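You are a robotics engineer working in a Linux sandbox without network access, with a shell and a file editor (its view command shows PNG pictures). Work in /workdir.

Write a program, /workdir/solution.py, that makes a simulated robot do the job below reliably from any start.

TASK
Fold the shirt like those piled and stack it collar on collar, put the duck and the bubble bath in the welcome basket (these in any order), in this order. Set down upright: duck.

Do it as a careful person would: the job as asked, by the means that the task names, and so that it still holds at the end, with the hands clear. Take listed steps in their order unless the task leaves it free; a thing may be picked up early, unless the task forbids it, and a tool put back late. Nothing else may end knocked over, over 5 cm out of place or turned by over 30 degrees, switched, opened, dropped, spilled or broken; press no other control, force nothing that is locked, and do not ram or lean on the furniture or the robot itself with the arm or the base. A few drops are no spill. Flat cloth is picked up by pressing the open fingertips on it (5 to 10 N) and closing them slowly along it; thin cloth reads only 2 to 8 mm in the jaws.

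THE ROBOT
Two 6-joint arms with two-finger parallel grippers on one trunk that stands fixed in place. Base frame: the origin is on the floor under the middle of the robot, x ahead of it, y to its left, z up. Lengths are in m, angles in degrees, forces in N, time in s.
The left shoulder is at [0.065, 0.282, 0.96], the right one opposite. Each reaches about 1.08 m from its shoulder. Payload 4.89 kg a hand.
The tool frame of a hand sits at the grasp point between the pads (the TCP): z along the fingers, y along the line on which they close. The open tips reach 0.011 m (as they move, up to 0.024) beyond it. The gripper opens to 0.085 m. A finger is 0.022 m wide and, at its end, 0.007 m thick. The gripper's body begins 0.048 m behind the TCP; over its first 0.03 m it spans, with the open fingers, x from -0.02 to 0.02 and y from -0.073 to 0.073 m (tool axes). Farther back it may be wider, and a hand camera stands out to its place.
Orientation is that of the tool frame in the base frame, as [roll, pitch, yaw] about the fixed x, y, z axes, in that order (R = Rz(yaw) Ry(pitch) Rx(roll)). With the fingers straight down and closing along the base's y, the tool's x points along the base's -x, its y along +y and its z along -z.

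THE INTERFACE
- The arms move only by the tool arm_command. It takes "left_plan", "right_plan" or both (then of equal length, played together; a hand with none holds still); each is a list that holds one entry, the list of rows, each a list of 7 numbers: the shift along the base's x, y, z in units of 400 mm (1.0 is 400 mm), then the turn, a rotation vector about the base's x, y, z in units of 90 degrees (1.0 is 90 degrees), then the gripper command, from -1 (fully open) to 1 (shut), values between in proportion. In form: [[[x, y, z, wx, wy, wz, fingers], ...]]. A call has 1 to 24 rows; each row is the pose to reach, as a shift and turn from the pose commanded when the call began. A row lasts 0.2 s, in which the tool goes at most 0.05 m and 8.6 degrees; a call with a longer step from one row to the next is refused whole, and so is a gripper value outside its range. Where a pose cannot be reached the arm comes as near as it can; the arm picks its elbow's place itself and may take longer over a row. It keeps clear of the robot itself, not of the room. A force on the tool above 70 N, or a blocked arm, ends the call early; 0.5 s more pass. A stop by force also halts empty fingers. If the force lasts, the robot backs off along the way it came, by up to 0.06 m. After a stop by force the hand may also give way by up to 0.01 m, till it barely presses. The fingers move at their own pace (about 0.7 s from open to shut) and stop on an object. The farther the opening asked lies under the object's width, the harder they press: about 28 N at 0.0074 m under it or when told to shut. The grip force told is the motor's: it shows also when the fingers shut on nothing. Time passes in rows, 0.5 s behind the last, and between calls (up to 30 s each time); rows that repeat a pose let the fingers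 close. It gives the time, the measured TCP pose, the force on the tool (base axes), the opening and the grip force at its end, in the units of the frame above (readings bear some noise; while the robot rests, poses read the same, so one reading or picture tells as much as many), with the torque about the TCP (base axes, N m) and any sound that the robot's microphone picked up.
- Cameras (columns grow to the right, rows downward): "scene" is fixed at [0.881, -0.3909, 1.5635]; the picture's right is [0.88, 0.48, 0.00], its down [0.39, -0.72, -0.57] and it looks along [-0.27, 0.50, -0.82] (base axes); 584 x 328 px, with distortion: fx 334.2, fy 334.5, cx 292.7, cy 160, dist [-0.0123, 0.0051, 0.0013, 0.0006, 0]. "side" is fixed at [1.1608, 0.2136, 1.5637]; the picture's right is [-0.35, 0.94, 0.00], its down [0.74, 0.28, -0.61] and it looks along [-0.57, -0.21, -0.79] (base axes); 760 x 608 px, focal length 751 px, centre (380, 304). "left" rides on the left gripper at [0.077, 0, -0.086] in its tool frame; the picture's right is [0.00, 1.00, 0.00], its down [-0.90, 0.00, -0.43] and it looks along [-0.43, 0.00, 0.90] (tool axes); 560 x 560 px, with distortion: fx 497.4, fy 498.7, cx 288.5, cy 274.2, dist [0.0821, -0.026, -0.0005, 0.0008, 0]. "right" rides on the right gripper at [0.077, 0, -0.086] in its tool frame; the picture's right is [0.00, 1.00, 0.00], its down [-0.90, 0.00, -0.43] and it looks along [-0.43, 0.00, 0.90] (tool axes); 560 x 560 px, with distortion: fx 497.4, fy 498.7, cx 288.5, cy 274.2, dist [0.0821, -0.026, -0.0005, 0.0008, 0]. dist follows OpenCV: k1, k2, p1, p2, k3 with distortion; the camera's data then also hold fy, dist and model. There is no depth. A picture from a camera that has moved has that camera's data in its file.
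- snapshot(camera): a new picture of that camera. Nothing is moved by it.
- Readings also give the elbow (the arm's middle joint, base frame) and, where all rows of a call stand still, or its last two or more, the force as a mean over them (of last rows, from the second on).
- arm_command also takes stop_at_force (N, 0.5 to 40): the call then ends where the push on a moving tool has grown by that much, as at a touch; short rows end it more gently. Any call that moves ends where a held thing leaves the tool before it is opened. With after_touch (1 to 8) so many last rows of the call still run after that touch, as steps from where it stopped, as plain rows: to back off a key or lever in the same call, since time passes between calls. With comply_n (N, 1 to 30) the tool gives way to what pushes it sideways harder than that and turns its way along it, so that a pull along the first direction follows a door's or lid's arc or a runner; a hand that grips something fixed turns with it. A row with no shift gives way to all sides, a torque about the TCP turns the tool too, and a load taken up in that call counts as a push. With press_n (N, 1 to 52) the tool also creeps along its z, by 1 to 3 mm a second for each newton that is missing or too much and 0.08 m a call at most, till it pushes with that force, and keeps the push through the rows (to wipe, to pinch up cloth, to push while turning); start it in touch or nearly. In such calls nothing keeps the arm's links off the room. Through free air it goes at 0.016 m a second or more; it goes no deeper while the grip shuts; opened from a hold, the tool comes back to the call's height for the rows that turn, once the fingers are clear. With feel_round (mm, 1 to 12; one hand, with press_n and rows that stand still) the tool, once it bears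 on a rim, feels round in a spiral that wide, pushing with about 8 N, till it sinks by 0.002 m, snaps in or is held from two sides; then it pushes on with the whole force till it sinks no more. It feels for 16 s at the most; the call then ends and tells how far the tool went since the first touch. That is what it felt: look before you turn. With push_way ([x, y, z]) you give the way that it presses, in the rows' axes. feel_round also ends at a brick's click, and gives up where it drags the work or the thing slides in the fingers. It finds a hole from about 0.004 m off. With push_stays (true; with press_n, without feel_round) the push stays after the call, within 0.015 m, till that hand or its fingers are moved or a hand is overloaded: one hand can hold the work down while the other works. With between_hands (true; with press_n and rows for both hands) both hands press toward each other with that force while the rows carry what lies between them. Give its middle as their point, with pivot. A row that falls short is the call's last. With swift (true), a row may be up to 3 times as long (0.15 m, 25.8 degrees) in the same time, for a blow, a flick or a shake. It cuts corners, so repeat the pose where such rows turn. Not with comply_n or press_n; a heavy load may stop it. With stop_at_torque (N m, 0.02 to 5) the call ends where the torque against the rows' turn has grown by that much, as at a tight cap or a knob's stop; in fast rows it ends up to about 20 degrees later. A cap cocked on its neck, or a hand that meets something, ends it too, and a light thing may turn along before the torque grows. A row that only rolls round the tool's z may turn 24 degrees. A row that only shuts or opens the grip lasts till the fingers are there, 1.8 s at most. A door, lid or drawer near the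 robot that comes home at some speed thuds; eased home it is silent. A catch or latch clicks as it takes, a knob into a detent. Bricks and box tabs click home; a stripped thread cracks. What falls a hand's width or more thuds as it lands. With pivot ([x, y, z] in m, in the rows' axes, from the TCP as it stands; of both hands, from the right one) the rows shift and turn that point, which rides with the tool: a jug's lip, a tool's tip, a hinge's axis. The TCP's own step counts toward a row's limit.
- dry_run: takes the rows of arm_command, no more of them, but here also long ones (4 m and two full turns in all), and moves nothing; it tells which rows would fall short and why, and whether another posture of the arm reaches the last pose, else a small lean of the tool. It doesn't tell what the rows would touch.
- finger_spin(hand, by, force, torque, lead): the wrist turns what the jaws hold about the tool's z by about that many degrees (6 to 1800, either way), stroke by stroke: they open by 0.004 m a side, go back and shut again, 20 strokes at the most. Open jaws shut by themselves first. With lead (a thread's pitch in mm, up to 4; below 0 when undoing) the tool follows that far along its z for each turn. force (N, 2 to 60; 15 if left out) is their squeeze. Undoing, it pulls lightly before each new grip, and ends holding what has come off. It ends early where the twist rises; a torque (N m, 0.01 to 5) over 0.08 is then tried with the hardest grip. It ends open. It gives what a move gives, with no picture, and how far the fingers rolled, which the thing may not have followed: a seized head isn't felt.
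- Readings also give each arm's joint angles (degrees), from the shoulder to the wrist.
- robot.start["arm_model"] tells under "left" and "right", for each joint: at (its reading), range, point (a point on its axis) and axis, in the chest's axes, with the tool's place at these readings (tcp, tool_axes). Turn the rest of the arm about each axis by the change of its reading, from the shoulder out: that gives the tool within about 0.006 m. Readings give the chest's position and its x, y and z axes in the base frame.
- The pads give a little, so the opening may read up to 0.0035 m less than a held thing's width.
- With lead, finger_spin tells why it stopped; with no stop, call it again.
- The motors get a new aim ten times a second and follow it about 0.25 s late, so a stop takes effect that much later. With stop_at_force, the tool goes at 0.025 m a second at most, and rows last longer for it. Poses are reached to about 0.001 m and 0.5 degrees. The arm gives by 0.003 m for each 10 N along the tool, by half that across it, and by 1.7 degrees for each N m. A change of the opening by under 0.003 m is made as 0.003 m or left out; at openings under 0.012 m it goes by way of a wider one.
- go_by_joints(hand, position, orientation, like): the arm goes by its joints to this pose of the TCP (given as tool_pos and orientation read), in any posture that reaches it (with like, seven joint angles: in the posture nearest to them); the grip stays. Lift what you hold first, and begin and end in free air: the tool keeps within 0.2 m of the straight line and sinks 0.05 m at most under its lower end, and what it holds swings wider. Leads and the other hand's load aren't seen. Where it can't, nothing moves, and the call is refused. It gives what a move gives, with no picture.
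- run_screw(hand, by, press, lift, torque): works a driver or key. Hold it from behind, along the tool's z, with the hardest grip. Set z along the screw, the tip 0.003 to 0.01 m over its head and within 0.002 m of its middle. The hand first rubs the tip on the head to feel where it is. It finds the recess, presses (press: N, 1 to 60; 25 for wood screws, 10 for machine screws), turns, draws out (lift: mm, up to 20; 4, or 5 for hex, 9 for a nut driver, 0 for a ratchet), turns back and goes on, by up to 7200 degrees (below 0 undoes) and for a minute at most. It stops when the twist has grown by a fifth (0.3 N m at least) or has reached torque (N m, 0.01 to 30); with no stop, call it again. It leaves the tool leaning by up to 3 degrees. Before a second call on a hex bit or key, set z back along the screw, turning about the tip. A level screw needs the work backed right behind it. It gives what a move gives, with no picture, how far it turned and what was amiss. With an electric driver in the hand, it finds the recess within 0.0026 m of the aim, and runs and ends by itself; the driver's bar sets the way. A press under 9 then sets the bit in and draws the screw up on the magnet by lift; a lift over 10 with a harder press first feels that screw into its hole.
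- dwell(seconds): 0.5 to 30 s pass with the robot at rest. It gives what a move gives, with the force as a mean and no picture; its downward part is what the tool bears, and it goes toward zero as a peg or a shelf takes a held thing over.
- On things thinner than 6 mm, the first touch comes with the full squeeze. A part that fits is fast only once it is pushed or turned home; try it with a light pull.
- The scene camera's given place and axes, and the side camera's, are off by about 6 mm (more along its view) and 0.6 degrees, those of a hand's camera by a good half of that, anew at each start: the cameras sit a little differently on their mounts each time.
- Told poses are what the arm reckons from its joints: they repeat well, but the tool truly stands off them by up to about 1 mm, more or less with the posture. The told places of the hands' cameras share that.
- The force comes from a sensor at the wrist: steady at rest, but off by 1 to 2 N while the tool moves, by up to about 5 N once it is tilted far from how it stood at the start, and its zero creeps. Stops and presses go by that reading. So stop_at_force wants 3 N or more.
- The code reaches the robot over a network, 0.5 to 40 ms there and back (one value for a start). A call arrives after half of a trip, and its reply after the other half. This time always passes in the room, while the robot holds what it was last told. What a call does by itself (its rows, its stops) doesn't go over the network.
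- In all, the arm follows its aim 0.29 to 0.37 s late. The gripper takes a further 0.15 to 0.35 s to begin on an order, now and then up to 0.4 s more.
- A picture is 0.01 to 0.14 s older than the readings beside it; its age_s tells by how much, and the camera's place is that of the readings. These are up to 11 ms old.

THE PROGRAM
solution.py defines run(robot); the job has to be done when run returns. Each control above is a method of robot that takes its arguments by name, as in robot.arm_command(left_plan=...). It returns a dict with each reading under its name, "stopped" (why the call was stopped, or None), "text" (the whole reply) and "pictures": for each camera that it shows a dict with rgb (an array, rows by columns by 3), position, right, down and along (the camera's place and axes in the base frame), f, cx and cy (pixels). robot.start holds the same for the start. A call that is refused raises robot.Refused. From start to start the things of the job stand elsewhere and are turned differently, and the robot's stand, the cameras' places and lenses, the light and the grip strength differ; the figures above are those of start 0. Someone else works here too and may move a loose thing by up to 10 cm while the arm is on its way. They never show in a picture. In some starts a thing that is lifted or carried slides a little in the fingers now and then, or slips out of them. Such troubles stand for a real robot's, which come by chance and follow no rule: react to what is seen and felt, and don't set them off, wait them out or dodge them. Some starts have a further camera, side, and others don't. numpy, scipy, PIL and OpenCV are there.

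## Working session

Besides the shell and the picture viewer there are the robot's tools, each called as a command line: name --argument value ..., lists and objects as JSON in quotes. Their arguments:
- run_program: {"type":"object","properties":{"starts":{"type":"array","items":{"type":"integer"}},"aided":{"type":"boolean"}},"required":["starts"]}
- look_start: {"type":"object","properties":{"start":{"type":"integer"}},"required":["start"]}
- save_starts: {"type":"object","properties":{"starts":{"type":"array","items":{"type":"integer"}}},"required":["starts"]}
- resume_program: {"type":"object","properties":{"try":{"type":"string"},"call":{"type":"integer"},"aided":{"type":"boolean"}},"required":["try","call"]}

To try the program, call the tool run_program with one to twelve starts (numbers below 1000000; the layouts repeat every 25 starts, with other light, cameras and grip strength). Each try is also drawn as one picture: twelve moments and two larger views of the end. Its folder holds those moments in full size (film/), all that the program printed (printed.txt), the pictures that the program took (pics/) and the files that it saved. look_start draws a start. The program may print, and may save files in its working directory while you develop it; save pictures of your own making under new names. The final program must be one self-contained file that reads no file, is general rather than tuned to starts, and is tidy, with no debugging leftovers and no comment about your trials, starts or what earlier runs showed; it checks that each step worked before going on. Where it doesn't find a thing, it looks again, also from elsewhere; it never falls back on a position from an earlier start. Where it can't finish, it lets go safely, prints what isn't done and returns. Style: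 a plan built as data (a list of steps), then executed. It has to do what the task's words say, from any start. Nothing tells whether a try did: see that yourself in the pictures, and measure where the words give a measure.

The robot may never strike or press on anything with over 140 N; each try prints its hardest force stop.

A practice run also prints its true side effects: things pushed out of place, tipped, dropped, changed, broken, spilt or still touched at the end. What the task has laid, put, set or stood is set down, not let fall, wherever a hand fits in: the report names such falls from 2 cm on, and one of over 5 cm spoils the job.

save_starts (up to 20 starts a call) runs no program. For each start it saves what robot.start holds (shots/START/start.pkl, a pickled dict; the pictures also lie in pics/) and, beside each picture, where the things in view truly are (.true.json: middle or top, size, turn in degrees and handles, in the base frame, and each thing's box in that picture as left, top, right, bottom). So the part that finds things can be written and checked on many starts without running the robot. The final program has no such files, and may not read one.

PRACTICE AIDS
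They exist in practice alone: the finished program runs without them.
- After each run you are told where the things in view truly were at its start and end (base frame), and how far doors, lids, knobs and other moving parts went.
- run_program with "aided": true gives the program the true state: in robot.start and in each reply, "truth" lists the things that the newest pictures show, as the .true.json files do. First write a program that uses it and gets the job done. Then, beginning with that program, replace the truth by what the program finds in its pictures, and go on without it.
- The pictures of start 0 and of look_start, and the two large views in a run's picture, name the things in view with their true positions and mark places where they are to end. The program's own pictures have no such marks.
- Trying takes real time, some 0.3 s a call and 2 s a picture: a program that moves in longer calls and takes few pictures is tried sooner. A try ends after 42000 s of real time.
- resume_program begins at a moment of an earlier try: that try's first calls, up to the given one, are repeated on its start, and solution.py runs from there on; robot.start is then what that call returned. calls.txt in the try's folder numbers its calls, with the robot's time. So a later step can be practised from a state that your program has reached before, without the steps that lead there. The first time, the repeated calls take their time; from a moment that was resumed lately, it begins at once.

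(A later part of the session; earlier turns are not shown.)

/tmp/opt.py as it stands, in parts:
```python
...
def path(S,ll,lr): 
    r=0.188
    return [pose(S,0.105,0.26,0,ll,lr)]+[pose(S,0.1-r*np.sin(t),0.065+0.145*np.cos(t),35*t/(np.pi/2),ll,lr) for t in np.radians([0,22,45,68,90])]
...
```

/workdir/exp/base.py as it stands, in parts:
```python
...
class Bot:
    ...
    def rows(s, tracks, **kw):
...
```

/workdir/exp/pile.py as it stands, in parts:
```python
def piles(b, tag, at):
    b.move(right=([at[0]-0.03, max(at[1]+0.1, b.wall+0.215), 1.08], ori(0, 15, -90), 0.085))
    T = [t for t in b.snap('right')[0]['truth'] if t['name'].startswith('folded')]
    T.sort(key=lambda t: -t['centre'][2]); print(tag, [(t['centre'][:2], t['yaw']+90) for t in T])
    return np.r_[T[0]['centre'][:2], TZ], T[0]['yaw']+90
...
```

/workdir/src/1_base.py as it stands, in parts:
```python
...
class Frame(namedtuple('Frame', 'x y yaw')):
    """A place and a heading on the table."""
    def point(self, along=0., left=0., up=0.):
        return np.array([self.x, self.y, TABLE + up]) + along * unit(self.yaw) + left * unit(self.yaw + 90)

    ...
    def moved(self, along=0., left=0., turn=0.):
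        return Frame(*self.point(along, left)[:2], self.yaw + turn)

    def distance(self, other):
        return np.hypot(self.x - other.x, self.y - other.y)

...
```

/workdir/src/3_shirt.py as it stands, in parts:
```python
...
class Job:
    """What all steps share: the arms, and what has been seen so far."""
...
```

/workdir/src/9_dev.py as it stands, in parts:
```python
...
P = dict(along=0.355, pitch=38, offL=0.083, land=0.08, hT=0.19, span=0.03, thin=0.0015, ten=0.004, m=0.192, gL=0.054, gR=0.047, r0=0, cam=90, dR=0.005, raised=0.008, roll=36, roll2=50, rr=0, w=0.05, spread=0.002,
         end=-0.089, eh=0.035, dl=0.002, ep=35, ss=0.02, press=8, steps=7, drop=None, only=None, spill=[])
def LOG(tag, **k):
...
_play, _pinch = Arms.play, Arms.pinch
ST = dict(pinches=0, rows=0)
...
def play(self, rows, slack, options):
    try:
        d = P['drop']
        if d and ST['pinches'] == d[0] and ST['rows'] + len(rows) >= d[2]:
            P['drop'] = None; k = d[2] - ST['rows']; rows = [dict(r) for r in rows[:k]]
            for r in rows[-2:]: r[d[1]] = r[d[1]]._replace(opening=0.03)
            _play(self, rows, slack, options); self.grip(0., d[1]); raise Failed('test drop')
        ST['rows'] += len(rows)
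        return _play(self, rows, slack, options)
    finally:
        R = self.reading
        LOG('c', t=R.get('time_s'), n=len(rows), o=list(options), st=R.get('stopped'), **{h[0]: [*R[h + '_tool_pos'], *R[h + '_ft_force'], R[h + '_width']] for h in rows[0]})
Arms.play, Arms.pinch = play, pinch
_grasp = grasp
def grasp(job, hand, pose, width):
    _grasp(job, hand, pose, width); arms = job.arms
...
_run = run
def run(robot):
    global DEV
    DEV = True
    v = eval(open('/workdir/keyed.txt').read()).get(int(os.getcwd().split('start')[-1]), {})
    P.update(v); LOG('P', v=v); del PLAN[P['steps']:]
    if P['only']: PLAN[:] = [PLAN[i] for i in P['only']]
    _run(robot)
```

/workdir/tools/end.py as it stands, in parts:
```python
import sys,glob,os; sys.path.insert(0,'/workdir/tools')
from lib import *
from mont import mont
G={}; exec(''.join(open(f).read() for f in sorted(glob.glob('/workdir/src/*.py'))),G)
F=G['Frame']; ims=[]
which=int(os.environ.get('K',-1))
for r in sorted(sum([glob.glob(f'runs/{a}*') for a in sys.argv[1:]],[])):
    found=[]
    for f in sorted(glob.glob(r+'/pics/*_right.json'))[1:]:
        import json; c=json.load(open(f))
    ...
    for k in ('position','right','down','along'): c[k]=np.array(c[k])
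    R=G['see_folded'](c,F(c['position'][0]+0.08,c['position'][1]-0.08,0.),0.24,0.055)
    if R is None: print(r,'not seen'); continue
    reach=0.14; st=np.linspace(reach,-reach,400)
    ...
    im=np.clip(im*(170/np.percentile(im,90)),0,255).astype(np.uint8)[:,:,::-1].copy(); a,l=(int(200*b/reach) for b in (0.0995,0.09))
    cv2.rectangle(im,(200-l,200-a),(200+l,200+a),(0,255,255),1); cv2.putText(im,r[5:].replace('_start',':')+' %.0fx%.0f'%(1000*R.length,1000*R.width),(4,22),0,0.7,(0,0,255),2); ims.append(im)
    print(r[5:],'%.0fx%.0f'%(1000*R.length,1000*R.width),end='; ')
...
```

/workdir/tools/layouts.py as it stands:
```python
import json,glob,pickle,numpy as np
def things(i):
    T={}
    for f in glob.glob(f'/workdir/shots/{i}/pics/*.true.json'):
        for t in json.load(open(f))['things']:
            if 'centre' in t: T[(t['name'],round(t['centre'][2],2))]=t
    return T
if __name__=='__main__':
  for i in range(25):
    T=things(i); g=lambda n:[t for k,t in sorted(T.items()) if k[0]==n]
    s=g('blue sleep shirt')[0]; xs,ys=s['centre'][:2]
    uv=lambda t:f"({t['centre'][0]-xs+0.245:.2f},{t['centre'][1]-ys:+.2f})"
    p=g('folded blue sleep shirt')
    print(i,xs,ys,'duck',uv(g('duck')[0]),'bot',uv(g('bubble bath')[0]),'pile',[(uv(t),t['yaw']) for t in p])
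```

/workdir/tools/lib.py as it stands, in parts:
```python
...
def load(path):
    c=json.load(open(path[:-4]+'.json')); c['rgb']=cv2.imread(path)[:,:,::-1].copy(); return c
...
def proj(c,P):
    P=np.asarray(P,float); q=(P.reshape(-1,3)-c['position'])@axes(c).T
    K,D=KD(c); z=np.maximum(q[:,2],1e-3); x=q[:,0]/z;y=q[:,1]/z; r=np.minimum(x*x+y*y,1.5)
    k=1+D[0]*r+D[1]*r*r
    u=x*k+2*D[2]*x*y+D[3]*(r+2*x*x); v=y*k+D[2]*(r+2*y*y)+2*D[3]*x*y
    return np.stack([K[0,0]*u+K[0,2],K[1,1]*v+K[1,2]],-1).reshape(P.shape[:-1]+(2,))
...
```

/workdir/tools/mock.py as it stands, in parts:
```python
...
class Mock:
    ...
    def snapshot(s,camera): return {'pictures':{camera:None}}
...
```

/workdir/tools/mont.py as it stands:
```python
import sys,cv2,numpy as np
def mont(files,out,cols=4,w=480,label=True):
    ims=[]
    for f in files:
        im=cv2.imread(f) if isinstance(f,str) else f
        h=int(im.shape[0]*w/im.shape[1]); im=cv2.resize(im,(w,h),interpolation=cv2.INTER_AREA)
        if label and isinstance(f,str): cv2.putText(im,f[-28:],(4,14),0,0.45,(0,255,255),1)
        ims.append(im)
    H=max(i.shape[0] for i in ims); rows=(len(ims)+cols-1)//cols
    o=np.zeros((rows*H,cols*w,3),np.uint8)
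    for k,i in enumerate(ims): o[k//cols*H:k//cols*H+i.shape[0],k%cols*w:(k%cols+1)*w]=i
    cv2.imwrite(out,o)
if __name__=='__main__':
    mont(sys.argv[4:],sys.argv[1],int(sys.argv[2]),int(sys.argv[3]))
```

View /workdir/v/a.png

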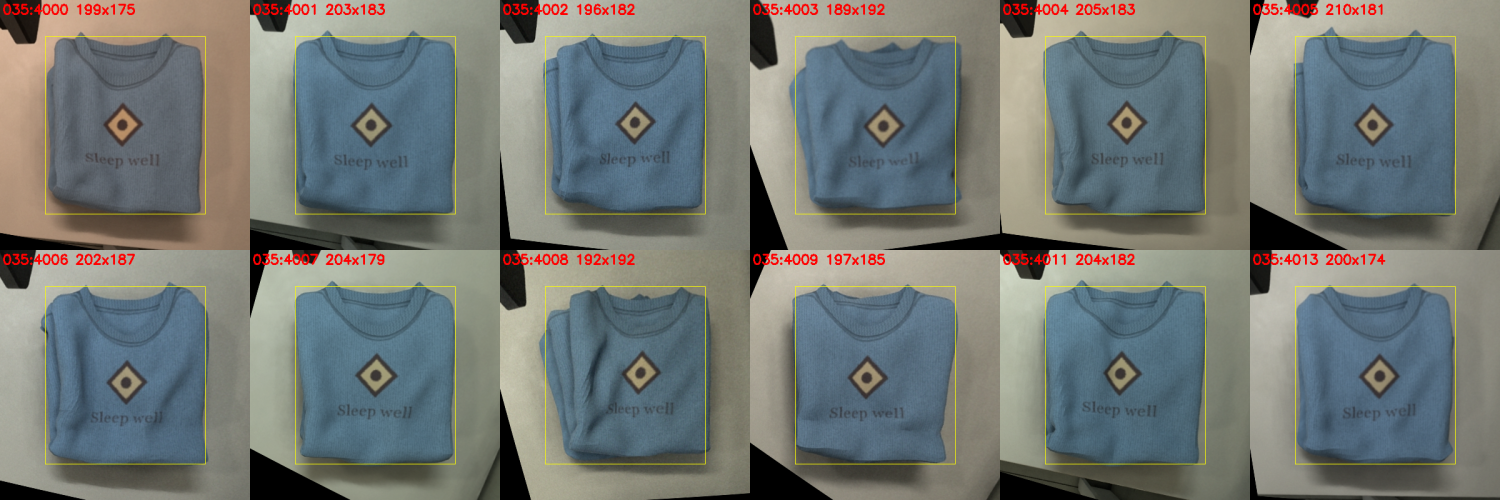

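```bash
cd /workdir && K=-2 python3 tools/end.py 035
```

```text
035_start4000 197x176; 035_start4001 202x184; 035_start4002 199x179; 035_start4003 193x181; 035_start4004 199x184; 035_start4005 205x182; 035_start4006 205x186; 035_start4007 199x179; 035_start4008 188x185; 035_start4009 192x184; 035_start4011 203x182; 035_start4013 203x179; 
```

View /workdir/v/a.png

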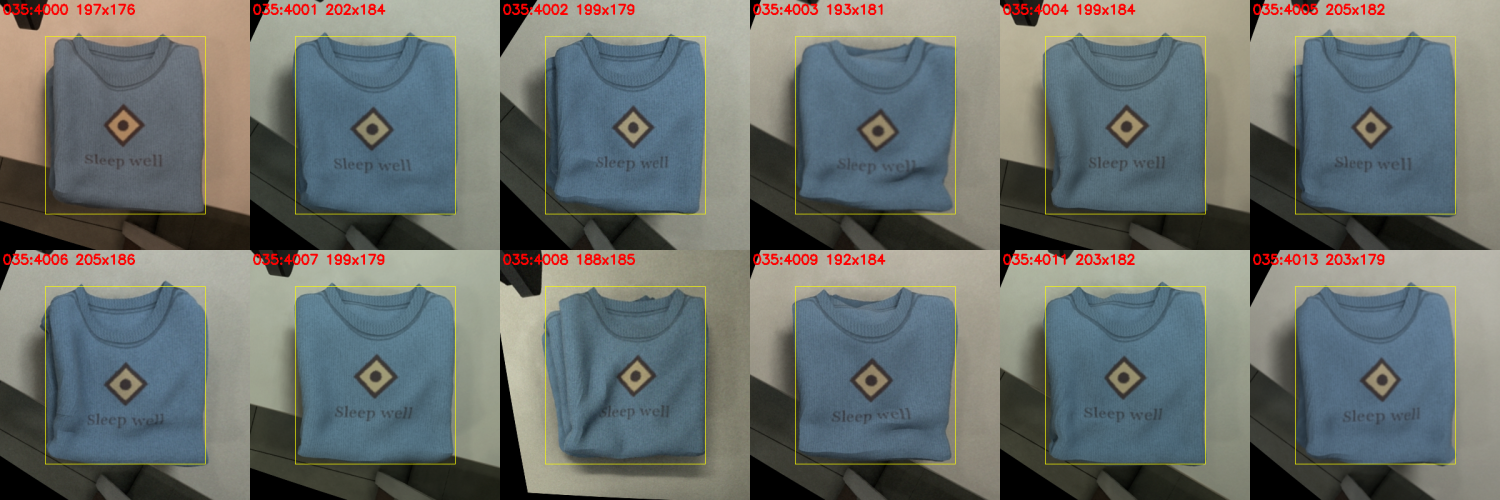

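```bash
cd /workdir && cat > tools/strip2.py <<'E'
import sys,glob,os,json; sys.path.insert(0,'/workdir/tools')
from lib import *
from mont import mont
G={}; exec(''.join(open(f).read() for f in sorted(glob.glob('/workdir/src/*.py'))),G)
F=G['Frame']; ims=[]
for r in sorted(sum([glob.glob(f'runs/{a}*') for a in sys.argv[1:]],[])):
    found=[]
    for f in sorted(glob.glob(r+'/pics/*_right.json'))[1:]:
        c=json.load(open(f))
        if abs(c['position'][2]-1.236)<0.012 and abs(c['along'][1])<0.05 and abs(c['along'][0]-0.43)<0.03: found.append(f[:-5]+'.png')
    if not found: print(r,'none'); continue
    c=load(found[-1])
    for k in ('position','right','down','along'): c[k]=np.array(c[k])
    R=G['see_folded'](c,F(c['position'][0]+0.077+0.16,c['position'][1],0.),0.27,0.008)
    if R is None: print(r,'not seen'); continue
    st=np.linspace(0.21,-0.21,420); sl=np.linspace(0.125,-0.125,250)
    im=cv2.remap(c['rgb'],G['project'](c,R.centre.point(st[:,None,None],sl[None,:,None],0.01)).astype(np.float32),None,1)
    im=np.clip(im*(170/np.percentile(im,90)),0,255).astype(np.uint8)[:,:,::-1].copy()
    cv2.rectangle(im,(125-90,210-195),(125+90,210+195),(0,255,255),1); cv2.putText(im,r[5:].replace('_start',':')+' %.0fx%.0f'%(1000*R.length,1000*R.width),(4,14),0,0.5,(0,0,255),2); ims.append(im)
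while len(ims)%6: ims.append(0*ims[0])
cv2.imwrite('v/a.png',np.vstack([np.hstack(ims[i:i+6]) for i in range(0,len(ims),6)]))
E
python3 tools/strip2.py 035
```

```text
(no output)
```

View /workdir/v/a.png

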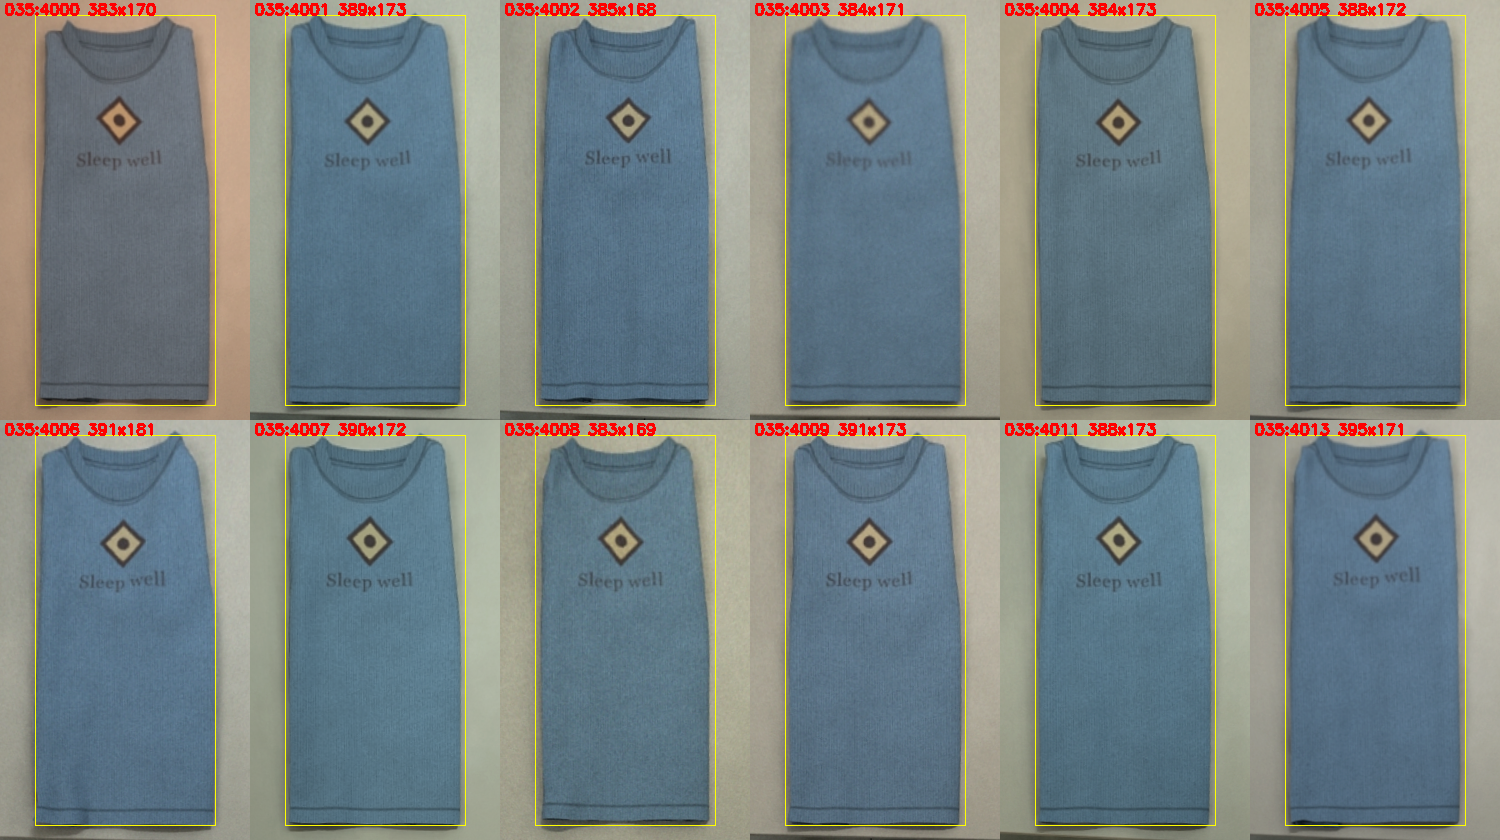

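```bash
cd /workdir && cat tools/pick.py; ls runs/035_start4008/film; sed -n 95,125p runs/035_start4008/calls.txt | cut -c1-200
```

```text
import sys,glob,cv2; sys.path.insert(0,'/workdir/tools')
from mont import mont
import numpy as np
ims=[]
for a in sys.argv[2:]:
    r,ks=a.split(':')
    for k in ks.split(','):
        f=glob.glob(f'runs/{r}/film/{int(k[1:]):02d}_*') if k[0]=='f' else sorted(glob.glob(f'runs/{r}/pics/*_right.png'))[int(k[1:]):][:1] if k[0]=='r' else sorted(glob.glob(f'runs/{r}/pics/*_left.png'))[int(k[1:]):][:1] if k[0]=='l' else glob.glob(f'runs/{r}/{k}.png')
        im=cv2.imread(f[0]); im=np.clip(im*(190/np.percentile(im,95)),0,255).astype(np.uint8); s=max(im.shape[:2]); o=np.zeros((s,s,3),np.uint8); o[:im.shape[0],:im.shape[1]]=im
        cv2.putText(o,r[9:]+' '+f[0].split('/')[-1][:-4],(4,30),0,1,(0,0,255),2); ims.append(o)
mont(ims,'v/a.png',int(sys.argv[1]),1280//int(sys.argv[1]))
00_0s.png
01_21s.png
02_39s.png
03_52s.png
04_76s.png
05_97s.png
06_119s.png
07_144s.png
08_172s.png
09_192s.png
10_229s.png
11_260s.png
95 164.8 s arm_command
96 167.0 s arm_command
97 168.4 s arm_command
98 169.3 s arm_command
99 171.9 s arm_command
100 171.9 s snapshot
101 174.6 s arm_command
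102 177.3 s arm_command
103 177.3 s snapshot
104 178.9 s arm_command
105 179.0 s snapshot
106 179.8 s arm_command
107 179.8 s snapshot
108 181.5 s arm_command
109 181.5 s snapshot
110 183.9 s arm_command
111 183.9 s snapshot
112 187.8 s arm_command
113 187.8 s snapshot
114 190.3 s arm_command
115 190.3 s snapshot
116 191.7 s arm_command
117 191.7 s snapshot
118 193.2 s arm_command
119 196.2 s arm_command
120 197.6 s arm_command
121 200.0 s arm_command
122 203.9 s arm_command
123 205.1 s arm_command
124 206.3 s arm_command
125 207.1 s arm_command
```

View /workdir/runs/035_start4008/film.png

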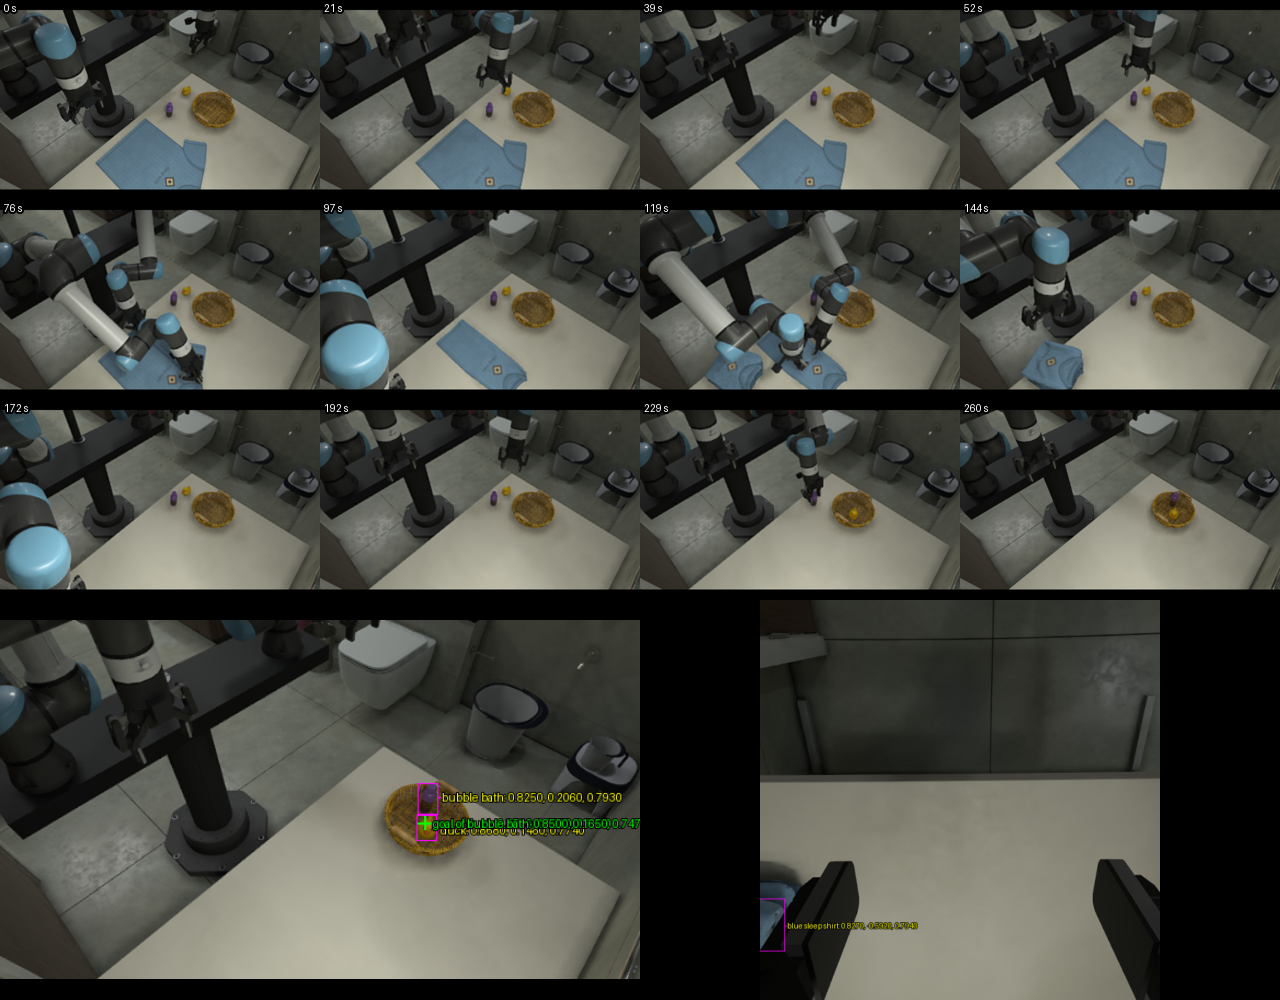

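```bash
cd /workdir && python3 - <<'E'
import json
L=[json.loads(l) for l in open('runs/034_start3151/log.jsonl')]
print([e for e in L if e['tag']=='stack'][-1])
E
sed -n 62,95p runs/035_start4008/calls.txt | tr '\n' ';'; ls runs/035_start4008/pics | grep side; for i in runs/035_*; do ls $i/pics | grep -c side; done | tr '\n' ' '
```

```text
{'tag': 'stack', 'seen': [0.7878834988026188, -0.6553292948049311, 14.0, 0.21047729667961385, 0.185972591445216], 'slabs': [[0.79, -0.648, 10.0], [0.797, -0.65, 7.0]], 'shirt': [{'name': 'blue sleep shirt', 'centre': [0.778, -0.652, 0.793], 'corners': [[0.852, -0.547, 0.798], [0.687, -0.589, 0.803], [0.712, -0.747, 0.81], [0.89, -0.706, 0.802]], 'top_z': 0.816, 'own_corners': [[0.852, -0.592, 0.784], [0.868, -0.686, 0.788], [0.83, -0.665, 0.787], [0.828, -0.679, 0.799]], 'lies_open': 0.28, 'neck': [0.877, -0.627, 0.782]}]}
62 91.6 s arm_command;63 93.8 s arm_command;64 93.8 s snapshot;65 96.1 s arm_command;66 96.1 s snapshot;67 97.2 s arm_command;68 97.2 s snapshot;69 100.2 s arm_command;70 102.0 s arm_command;71 104.2 s arm_command;72 107.4 s arm_command;73 108.4 s arm_command;74 111.8 s arm_command;75 111.8 s snapshot;76 115.8 s arm_command;77 116.8 s arm_command;78 118.8 s arm_command;79 120.8 s arm_command;80 128.4 s arm_command;81 133.5 s arm_command;82 134.9 s arm_command;83 136.7 s arm_command;84 140.5 s arm_command;85 144.1 s arm_command;86 144.1 s snapshot;87 147.9 s arm_command;88 150.0 s arm_command;89 152.2 s arm_command;90 155.4 s arm_command;91 156.4 s arm_command;92 159.2 s arm_command;93 159.2 s snapshot;94 162.7 s arm_command;95 164.8 s arm_command;000_side.json
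000_side.png
2 2 2 2 2 2 2 2 2 2 2 2 
```

```bash
cd /workdir && python3 - <<'E'
s=open('src/9_dev.py').read()
s=s.replace("steps=7, drop=None,","steps=7, state=None, film=None, drop=None,")
s=s.replace("""        ST['rows'] += len(rows)
        return _play(self, rows, slack, options)
""","""        ST['rows'] += len(rows)
        if P['film'] and ST['pinches'] == P['film'][0] and not options and ST['rows'] < 60:
            for k in range(0, len(rows), P['film'][1]):
                _play(self, rows[k:k + P['film'][1]], slack, options)
                for cam in P['film'][2:]: self.robot.snapshot(camera=cam)
            return False
        return _play(self, rows, slack, options)
""")
s=s.replace("""    _run(robot)""","""    if P['state']:
        _init = Job.__init__
        def init(self, robot):
            _init(self, robot)
            for k, v in P['state'].items(): setattr(self, k, Frame(*v) if isinstance(v, tuple) else v)
        Job.__init__ = init
    _run(robot)""")
open('src/9_dev.py','w').write(s)
E
cat > tools/state.py <<'E'
import sys,glob,os,json; sys.path.insert(0,'/workdir/tools')
from lib import *
G={}; exec(''.join(open(f).read() for f in sorted(glob.glob('/workdir/src/*.py'))),G)
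F=G['Frame']
def L(f):
    c=load(f[:-5]+'.png')
    for k in ('position','right','down','along'): c[k]=np.array(c[k])
    return c
def state(r):
    S={}; piles=[]
    for f in sorted(glob.glob(f'runs/{r}/pics/*_right.json'))[1:]:
        c=json.load(open(f))
        if abs(c['position'][2]-1.236)<0.012 and abs(c['along'][1])<0.05 and abs(c['along'][0]-0.43)<0.03:
            R=G['see_folded'](L(f),F(c['position'][0]+0.237,c['position'][1],0.),0.27,0.008); S['hem']=R.centre.moved(-R.length/2)
        if abs(c['position'][2]-1.14)<0.065 and c['along'][1]<-0.15:
            R=G['see_folded'](L(f),F(c['position'][0]+0.08,c['position'][1]-0.08,0.),0.24,0.03); piles.append((int(f.split('/')[-1][:3]),R.centre))
    S['home']=piles[0][1]; st=[p for p in piles if p[1].distance(S['home'])>0.06]; S['pile']=st[-2][1]
    return st[-2][0],{k:tuple(round(float(x),5) for x in v) for k,v in S.items()}
if __name__=='__main__': print(*state(sys.argv[1]))
E
python3 tools/state.py 035_start4008
```

```text
91 {'hem': (0.63848, -0.19087, 2.0), 'home': (0.8391, -0.59635, -16.5), 'pile': (0.67778, -0.40318, 18.5)}
```

```bash
cd /workdir && ls runs/035_start4008/pics | grep right.png | tr '\n' ' '; grep -c "" runs/035_start4008/calls.txt; grep snapshot runs/035_start4008/calls.txt | cut -d' ' -f1 | tr '\n' ' '
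```

```text
000_right.png 003_right.png 005_right.png 007_right.png 056_right.png 058_right.png 077_right.png 079_right.png 082_right.png 091_right.png 106_right.png 114_right.png 123_right.png 164
3 5 7 9 11 13 15 17 19 21 23 33 35 37 39 41 43 45 48 50 64 66 68 75 86 93 100 103 105 107 109 111 113 115 117 127 129 131 133 135 137 139 141 151 153 155 157 159 161 163 
```

```bash
cd /workdir && echo "{4008: dict(only=[4], state={'hem': (0.63848, -0.19087, 2.0), 'home': (0.8391, -0.59635, -16.5), 'pile': (0.67778, -0.40318, 18.5)}, film=(1,3,'side','scene'))}" > keyed.txt && cat src/*.py > solution.py
```

```text
(no output)
```

resume_program --try "035_start4008" --call 75 --aided true

```text
start 4008: the program ran to its end; ended at 159 s after 73 calls; force stops 0; side effects: shirt pile was pushed out of place; picture: runs/036_start4008/film.png
truly, at the start (base frame, m): blue sleep shirt middle [0.845, -0.235, 0.742], its own corners (two of the hem, then the upper outer ends) [[0.635, -0.091, 0.742], [0.645, -0.392, 0.743], [0.954, -0.461, 0.743], [0.938, -0.001, 0.743]], the middle of its top edge [1.025, -0.229, 0.742], 100% lying open; duck middle [0.674, 0.176, 0.767], turned 6.0 degrees; welcome basket top [0.85, 0.165, 0.747], turned 0.0 degrees; bubble bath middle [0.704, 0.006, 0.786], turned 127.0 degrees; welcome basket middle [0.85, 0.165, 0.775], turned 0.0 degrees; folded blue sleep shirt middle [0.84, -0.599, 0.77], turned -107.0 degrees
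truly, at the end (base frame, m): blue sleep shirt middle [0.662, -0.404, 0.795], its own corners (two of the hem, then the upper outer ends) [[0.739, -0.316, 0.79], [0.757, -0.405, 0.79], [0.698, -0.405, 0.786], [0.713, -0.424, 0.807]], the middle of its top edge [0.752, -0.367, 0.787], 27% lying open; duck middle [0.674, 0.176, 0.767], turned 6.0 degrees; welcome basket top [0.85, 0.165, 0.747], turned 0.0 degrees; bubble bath middle [0.674, 0.072, 0.786], turned 96.0 degrees; folded blue sleep shirt middle [0.675, -0.402, 0.77], turned -68.0 degrees; folded blue sleep shirt middle [0.685, -0.404, 0.75], turned -72.0 degrees
The shirt is on its pile; the duck and the bubble bath stand in the basket.
```

```bash
cd /workdir && ls runs/036_start4008/pics | grep -v json | tr '\n' ' ' && python3 - <<'E'
import sys,glob,json; sys.path.insert(0,'tools')
from lib import *
from mont import mont
ims=[]
for cam,half in (('scene',85),('side',170)):
  for f in sorted(glob.glob(f'runs/036_start4008/pics/*_{cam}.png'))[1:][:12]:
    c=load(f); u,v=proj(c,[0.76,-0.3,0.88]).astype(int); im=cv2.copyMakeBorder(c['rgb'][:,:,::-1],300,300,300,300,0)[300+v-half:300+v+half,300+u-half:300+u+half]
    im=np.clip(im*(200/max(np.percentile(im,95),1)),0,255).astype(np.uint8); im=cv2.resize(im,(300,300)); cv2.putText(im,f.split('/')[-1][:3],(4,22),0,0.7,(0,0,255),2); ims.append(im)
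mont(ims,'v/a.png',6,250)
E
```

```text
092_right.png 101_side.png 102_scene.png 104_side.png 105_scene.png 107_side.png 108_scene.png 110_side.png 111_scene.png 113_side.png 114_scene.png 116_side.png 117_scene.png 119_side.png 120_scene.png 122_side.png 123_scene.png 125_side.png 126_scene.png 128_side.png 129_scene.png 131_side.png 132_scene.png 134_side.png 135_scene.png 137_side.png 138_scene.png 140_side.png 141_scene.png 143_side.png 144_scene.png 146_side.png 147_scene.png 149_side.png 150_scene.png 152_side.png 153_scene.png 155_side.png 156_scene.png 158_side.png 159_scene.png 161_side.png 162_scene.png 164_side.png 165_scene.png 166_right.png 167_right.png 
```

View /workdir/v/a.png

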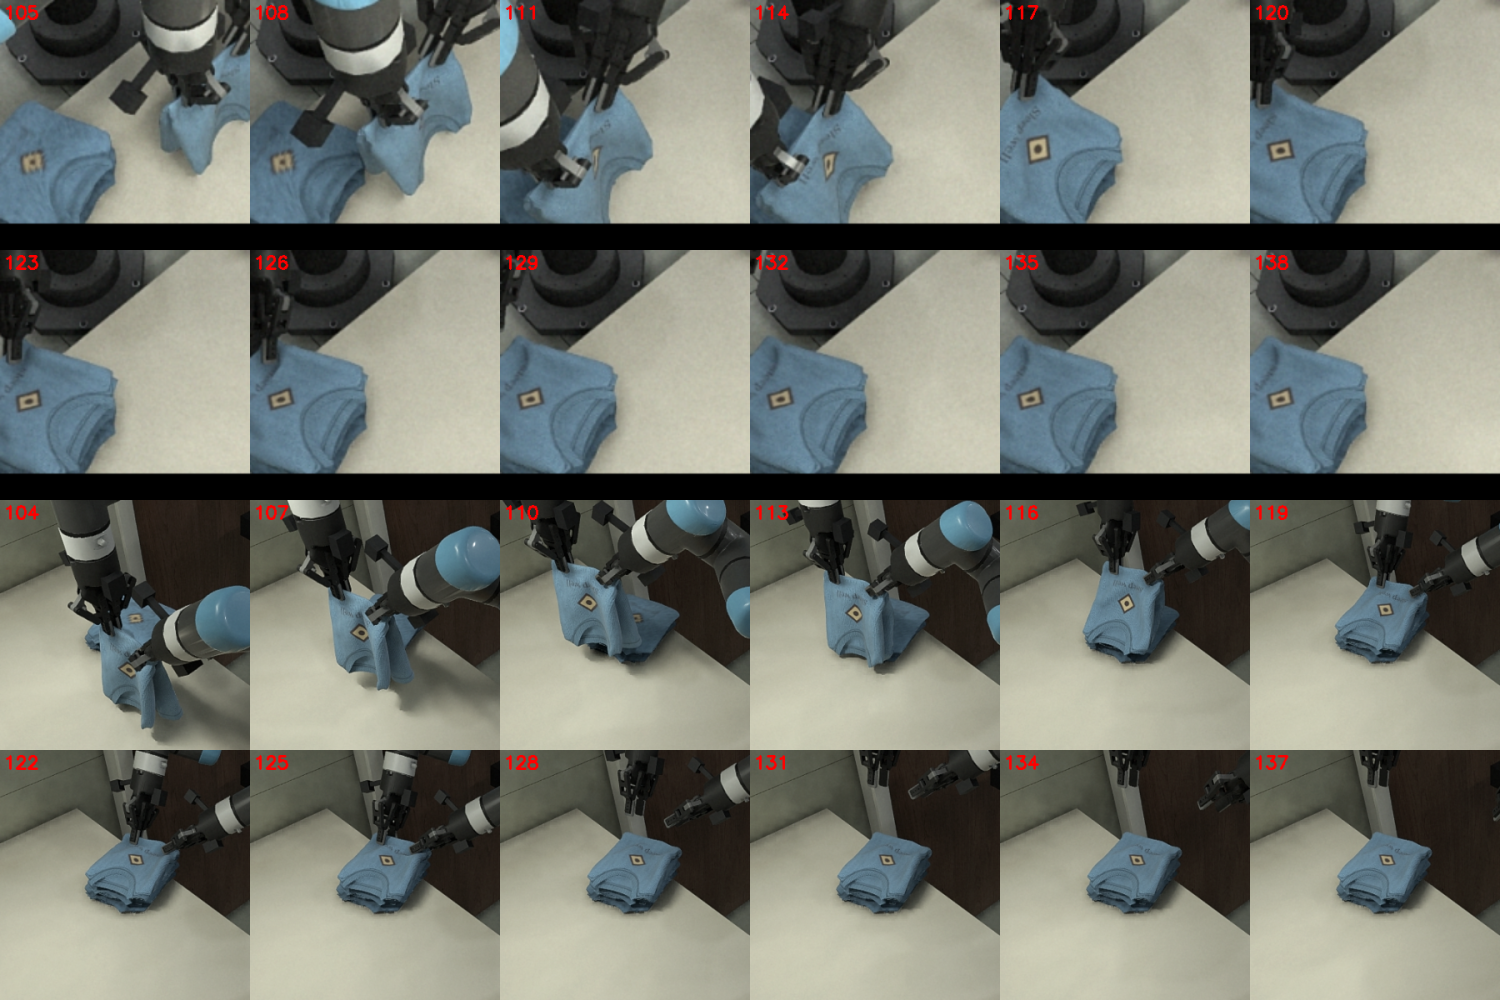

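```bash
cd /workdir && python3 - <<'E'
import sys,glob,json; sys.path.insert(0,'tools')
from lib import *
from mont import mont
ims=[]
for n,p in ((101,[0.83,-0.19,0.83]),(104,[0.83,-0.19,0.89]),(107,[0.8,-0.28,0.9]),(110,[0.77,-0.37,0.9]),(113,[0.77,-0.37,0.88]),(116,[0.74,-0.38,0.86]),(137,[0.68,-0.4,0.8])):
    c=load(f'runs/036_start4008/pics/{n}_side.png'); half=115; u,v=proj(c,p).astype(int); im=cv2.copyMakeBorder(c['rgb'][:,:,::-1],300,300,300,300,0)[300+v-half:300+v+half,300+u-half:300+u+half]
    im=np.clip(im*(220/max(np.percentile(im,95),1)),0,255).astype(np.uint8); im=cv2.resize(im,(400,400),interpolation=cv2.INTER_CUBIC); cv2.putText(im,str(n),(4,22),0,0.7,(0,0,255),2); ims.append(im)
ims.append(cv2.imread('runs/036_start4008/dev_stack0.png'))
mont(ims,'v/a.png',4,375)
E
```

```text
(no output)
```

View /workdir/v/a.png

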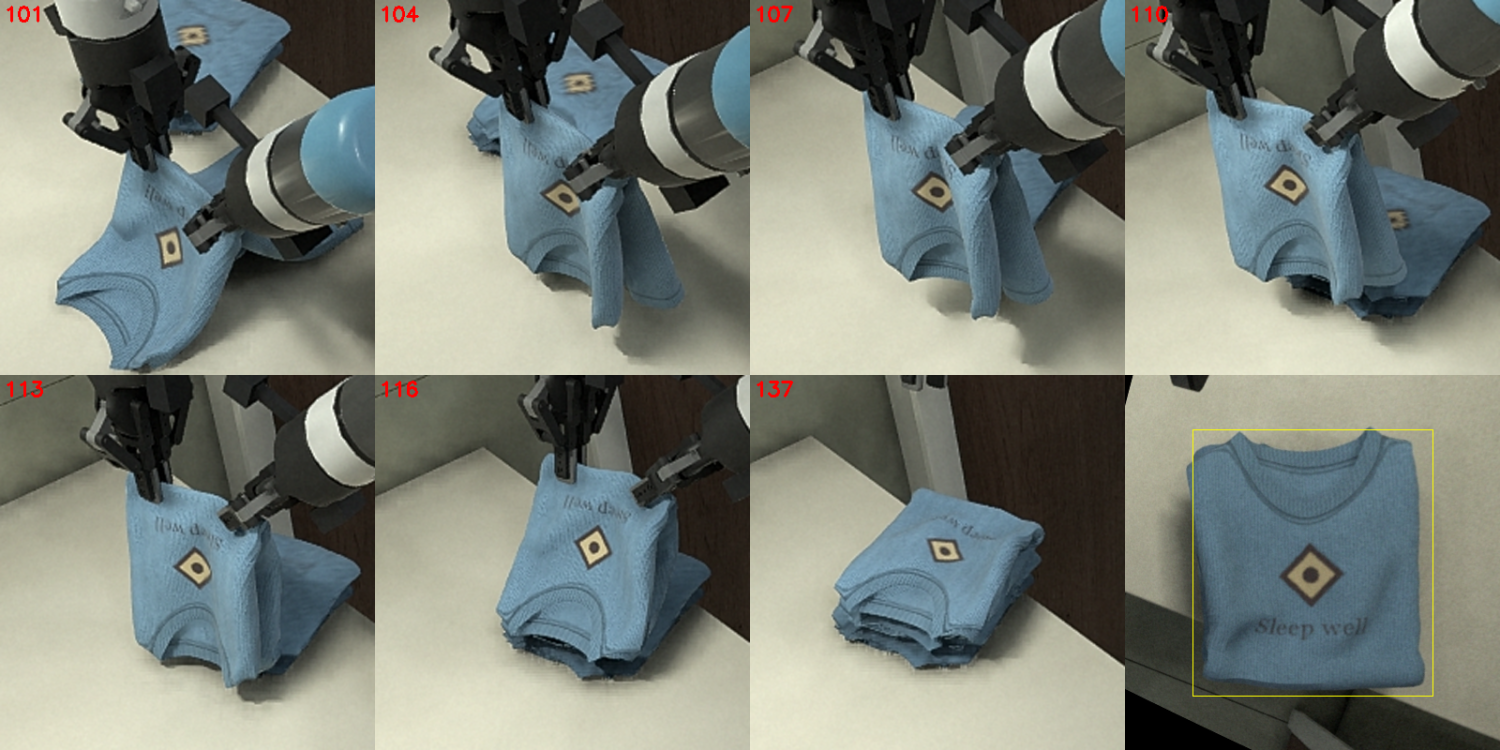

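```bash
cd /workdir && for r in 36 43 50; do echo roll $r; V="dict(roll=$r,roll2=$r)" SELF=0.02 OMP_NUM_THREADS=1 python3 tools/mock.py 2>&1 | sed -e 's/\[.*rows [0-9]*//' | grep @ ; done
```

```text
roll 36
1 (0.895 -0.335)  reachl -21@fold_onto_pile:6
2 (0.895 -0.335)  reachl -21@fold_onto_pile:6 thing 5@fill_basket:30
3 (0.895 -0.235)  reachl -5@fold_onto_pile:6 reachr -2@fetch_pile:2
4 (0.845 -0.185)  thing 5@fill_basket:30
5 (0.895 -0.235)  reachl -5@fold_onto_pile:6
6 (0.895 -0.285)  reachl -12@fold_onto_pile:6 reachr -4@fetch_pile:2
9 (0.895 -0.235)  reachl -5@fold_onto_pile:6 reachr -2@fetch_pile:2
10 (0.845 -0.285)  reachl 7@fold_onto_pile:6
11 (0.895 -0.285)  reachl -12@fold_onto_pile:6
12 (0.845 -0.185)  thing 5@fill_basket:30
13 (0.895 -0.335)  reachl -21@fold_onto_pile:6
15 (0.895 -0.185)  reachl 8@fold_onto_pile:6 basket 5@fill_basket:26 thing 5@fill_basket:30 reachr -1@return_pile:6
16 (0.895 -0.135)  reachr 8@fold_sides:8
17 (0.895 -0.285)  reachl -12@fold_onto_pile:6
20 (0.845 -0.335)  reachl -1@fold_onto_pile:6
21 (0.895 -0.285)  reachl -12@fold_onto_pile:6 reachr -4@return_pile:6
22 (0.845 -0.285)  reachl 7@fold_onto_pile:6
23 (0.895 -0.285)  reachl -12@fold_onto_pile:6
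24 (0.895 -0.285)  reachl -12@fold_onto_pile:6 reachr -4@fetch_pile:2
roll 43
1 (0.895 -0.335)  reachl 0@fold_onto_pile:6 basket 0@fold_onto_pile:3
2 (0.895 -0.335)  reachl 0@fold_onto_pile:6 basket 0@fold_onto_pile:3 thing 5@fill_basket:30
3 (0.895 -0.235)  reachr -2@fetch_pile:2
4 (0.845 -0.185)  thing 5@fill_basket:30
6 (0.895 -0.285)  reachl 9@fold_onto_pile:6 reachr -4@fetch_pile:2
9 (0.895 -0.235)  reachr -2@fetch_pile:2
11 (0.895 -0.285)  reachl 9@fold_onto_pile:6
12 (0.845 -0.185)  thing 5@fill_basket:30
13 (0.895 -0.335)  reachl 0@fold_onto_pile:6 basket 0@fold_onto_pile:3
15 (0.895 -0.185)  basket 5@fill_basket:26 thing 5@fill_basket:30 reachr -1@return_pile:6
16 (0.895 -0.135)  reachr 8@fold_sides:8
17 (0.895 -0.285)  reachl 9@fold_onto_pile:6
20 (0.845 -0.335)  basket 0@fold_onto_pile:3
21 (0.895 -0.285)  reachl 9@fold_onto_pile:6 reachr -4@return_pile:6
23 (0.895 -0.285)  reachl 9@fold_onto_pile:6
24 (0.895 -0.285)  reachl 9@fold_onto_pile:6 reachr -4@fetch_pile:2
roll 50
1 (0.895 -0.335)  basket -8@fold_onto_pile:3
2 (0.895 -0.335)  basket -8@fold_onto_pile:3 thing 5@fill_basket:30
3 (0.895 -0.235)  reachr -2@fetch_pile:2
4 (0.845 -0.185)  thing 5@fill_basket:30
6 (0.895 -0.285)  reachr -4@fetch_pile:2
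9 (0.895 -0.235)  reachr -2@fetch_pile:2
12 (0.845 -0.185)  thing 5@fill_basket:30
13 (0.895 -0.335)  basket -8@fold_onto_pile:3
15 (0.895 -0.185)  basket 5@fill_basket:26 thing 5@fill_basket:30 reachr -1@return_pile:6
16 (0.895 -0.135)  reachr 8@fold_sides:8
20 (0.845 -0.335)  basket -8@fold_onto_pile:3
21 (0.895 -0.285)  reachr -4@return_pile:6
24 (0.895 -0.285)  reachr -4@fetch_pile:2
```

```bash
cd /workdir && echo "{4008: dict(only=[4], roll2=36, state={'hem': (0.63848, -0.19087, 2.0), 'home': (0.8391, -0.59635, -16.5), 'pile': (0.67778, -0.40318, 18.5)}, film=(1,3,'side'))}" > keyed.txt && cat > tools/hang.py <<'E'
import sys,glob,json; sys.path.insert(0,'tools')
from lib import *
from mont import mont
ims=[]
for r in sys.argv[1:]:
    r=glob.glob(f'runs/{r}*')[0]; fs=sorted(glob.glob(r+'/pics/*_side.png'))
    for k,p in ((1,[0.83,-0.19,0.89]),(2,[0.8,-0.28,0.9]),(3,[0.77,-0.37,0.9]),(5,[0.74,-0.38,0.86])):
        c=load(fs[k+1]); half=115; u,v=proj(c,p).astype(int); im=cv2.copyMakeBorder(c['rgb'][:,:,::-1],300,300,300,300,0)[300+v-half:300+v+half,300+u-half:300+u+half]
        im=np.clip(im*(220/max(np.percentile(im,95),1)),0,255).astype(np.uint8); im=cv2.resize(im,(400,400),interpolation=cv2.INTER_CUBIC); cv2.putText(im,r[5:8],(4,22),0,0.7,(0,0,255),2); ims.append(im)
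    ims.append(cv2.imread(r+'/dev_stack0.png'))
mont(ims,'v/a.png',5,280)
E
```

```text
(no output)
```

resume_program --try "035_start4008" --call 75 --aided true

```text
start 4008: the program ran to its end; ended at 160 s after 51 calls; force stops 0; side effects: shirt pile was pushed out of place; picture: runs/037_start4008/film.png
truly, at the start (base frame, m): blue sleep shirt middle [0.845, -0.235, 0.742], its own corners (two of the hem, then the upper outer ends) [[0.635, -0.091, 0.742], [0.645, -0.392, 0.743], [0.954, -0.461, 0.743], [0.938, -0.001, 0.743]], the middle of its top edge [1.025, -0.229, 0.742], 100% lying open; duck middle [0.674, 0.176, 0.767], turned 6.0 degrees; welcome basket top [0.85, 0.165, 0.747], turned 0.0 degrees; bubble bath middle [0.704, 0.006, 0.786], turned 127.0 degrees; welcome basket middle [0.85, 0.165, 0.775], turned 0.0 degrees; folded blue sleep shirt middle [0.84, -0.599, 0.77], turned -107.0 degrees
truly, at the end (base frame, m): blue sleep shirt middle [0.659, -0.399, 0.795], its own corners (two of the hem, then the upper outer ends) [[0.728, -0.305, 0.779], [0.745, -0.403, 0.792], [0.676, -0.382, 0.786], [0.709, -0.391, 0.803]], the middle of its top edge [0.746, -0.366, 0.782], 27% lying open; duck middle [0.674, 0.176, 0.767], turned 6.0 degrees; welcome basket top [0.85, 0.165, 0.747], turned 0.0 degrees; bubble bath middle [0.674, 0.072, 0.786], turned 96.0 degrees; folded blue sleep shirt middle [0.672, -0.403, 0.77], turned -69.0 degrees; folded blue sleep shirt middle [0.683, -0.404, 0.75], turned -73.0 degrees
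The shirt is on its pile; the duck and the bubble bath stand in the basket.
```

```bash
cd /workdir && sed -i 's/roll2=36,/roll=48, roll2=40,/' keyed.txt
```

```text
(no output)
```

resume_program --try "035_start4008" --call 75 --aided true

```text
start 4008: the program ran to its end; ended at 164 s after 51 calls; force stops 0; side effects: shirt pile was pushed out of place; picture: runs/038_start4008/film.png
truly, at the start (base frame, m): blue sleep shirt middle [0.845, -0.235, 0.742], its own corners (two of the hem, then the upper outer ends) [[0.635, -0.091, 0.742], [0.645, -0.392, 0.743], [0.954, -0.461, 0.743], [0.938, -0.001, 0.743]], the middle of its top edge [1.025, -0.229, 0.742], 100% lying open; duck middle [0.674, 0.176, 0.767], turned 6.0 degrees; welcome basket top [0.85, 0.165, 0.747], turned 0.0 degrees; bubble bath middle [0.704, 0.006, 0.786], turned 127.0 degrees; welcome basket middle [0.85, 0.165, 0.775], turned 0.0 degrees; folded blue sleep shirt middle [0.84, -0.599, 0.77], turned -107.0 degrees
truly, at the end (base frame, m): blue sleep shirt middle [0.657, -0.393, 0.793], its own corners (two of the hem, then the upper outer ends) [[0.712, -0.28, 0.776], [0.757, -0.398, 0.789], [0.705, -0.411, 0.797], [0.716, -0.385, 0.794]], the middle of its top edge [0.747, -0.353, 0.784], 28% lying open; duck middle [0.674, 0.176, 0.767], turned 6.0 degrees; welcome basket top [0.85, 0.165, 0.747], turned 0.0 degrees; bubble bath middle [0.674, 0.072, 0.786], turned 96.0 degrees; folded blue sleep shirt middle [0.674, -0.399, 0.77], turned -66.0 degrees; folded blue sleep shirt middle [0.685, -0.4, 0.75], turned -70.0 degrees
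The shirt is on its pile; the duck and the bubble bath stand in the basket.
```

```bash
cd /workdir; python3 tools/rep.py n 036 037 038 | cut -c1-220; python3 tools/hang.py 036 037 038
```

```text
036:4008 {only:[4],state:{hem:[0.63848,-0.19087,2.0], w8,7 seen 193x171 C 84,87 84,-72 -89,84 -94,-81 neck 85,4 hem 92,56 75,-33 top 41
037:4008 {only:[4],roll2:36,state:{hem:[0.63848,-0.19 w8,7 seen 187x179 C 85,92 88,-67 -93,84 -91,-81 neck 82,8 hem 87,71 68,-26 top 41
038:4008 {only:[4],roll:48,roll2:40,state:{hem:[0.638 w7,7 seen 193x185 C 77,102 73,-76 -93,84 -93,-78 neck 85,12 hem 83,93 76,-33 top 44
```

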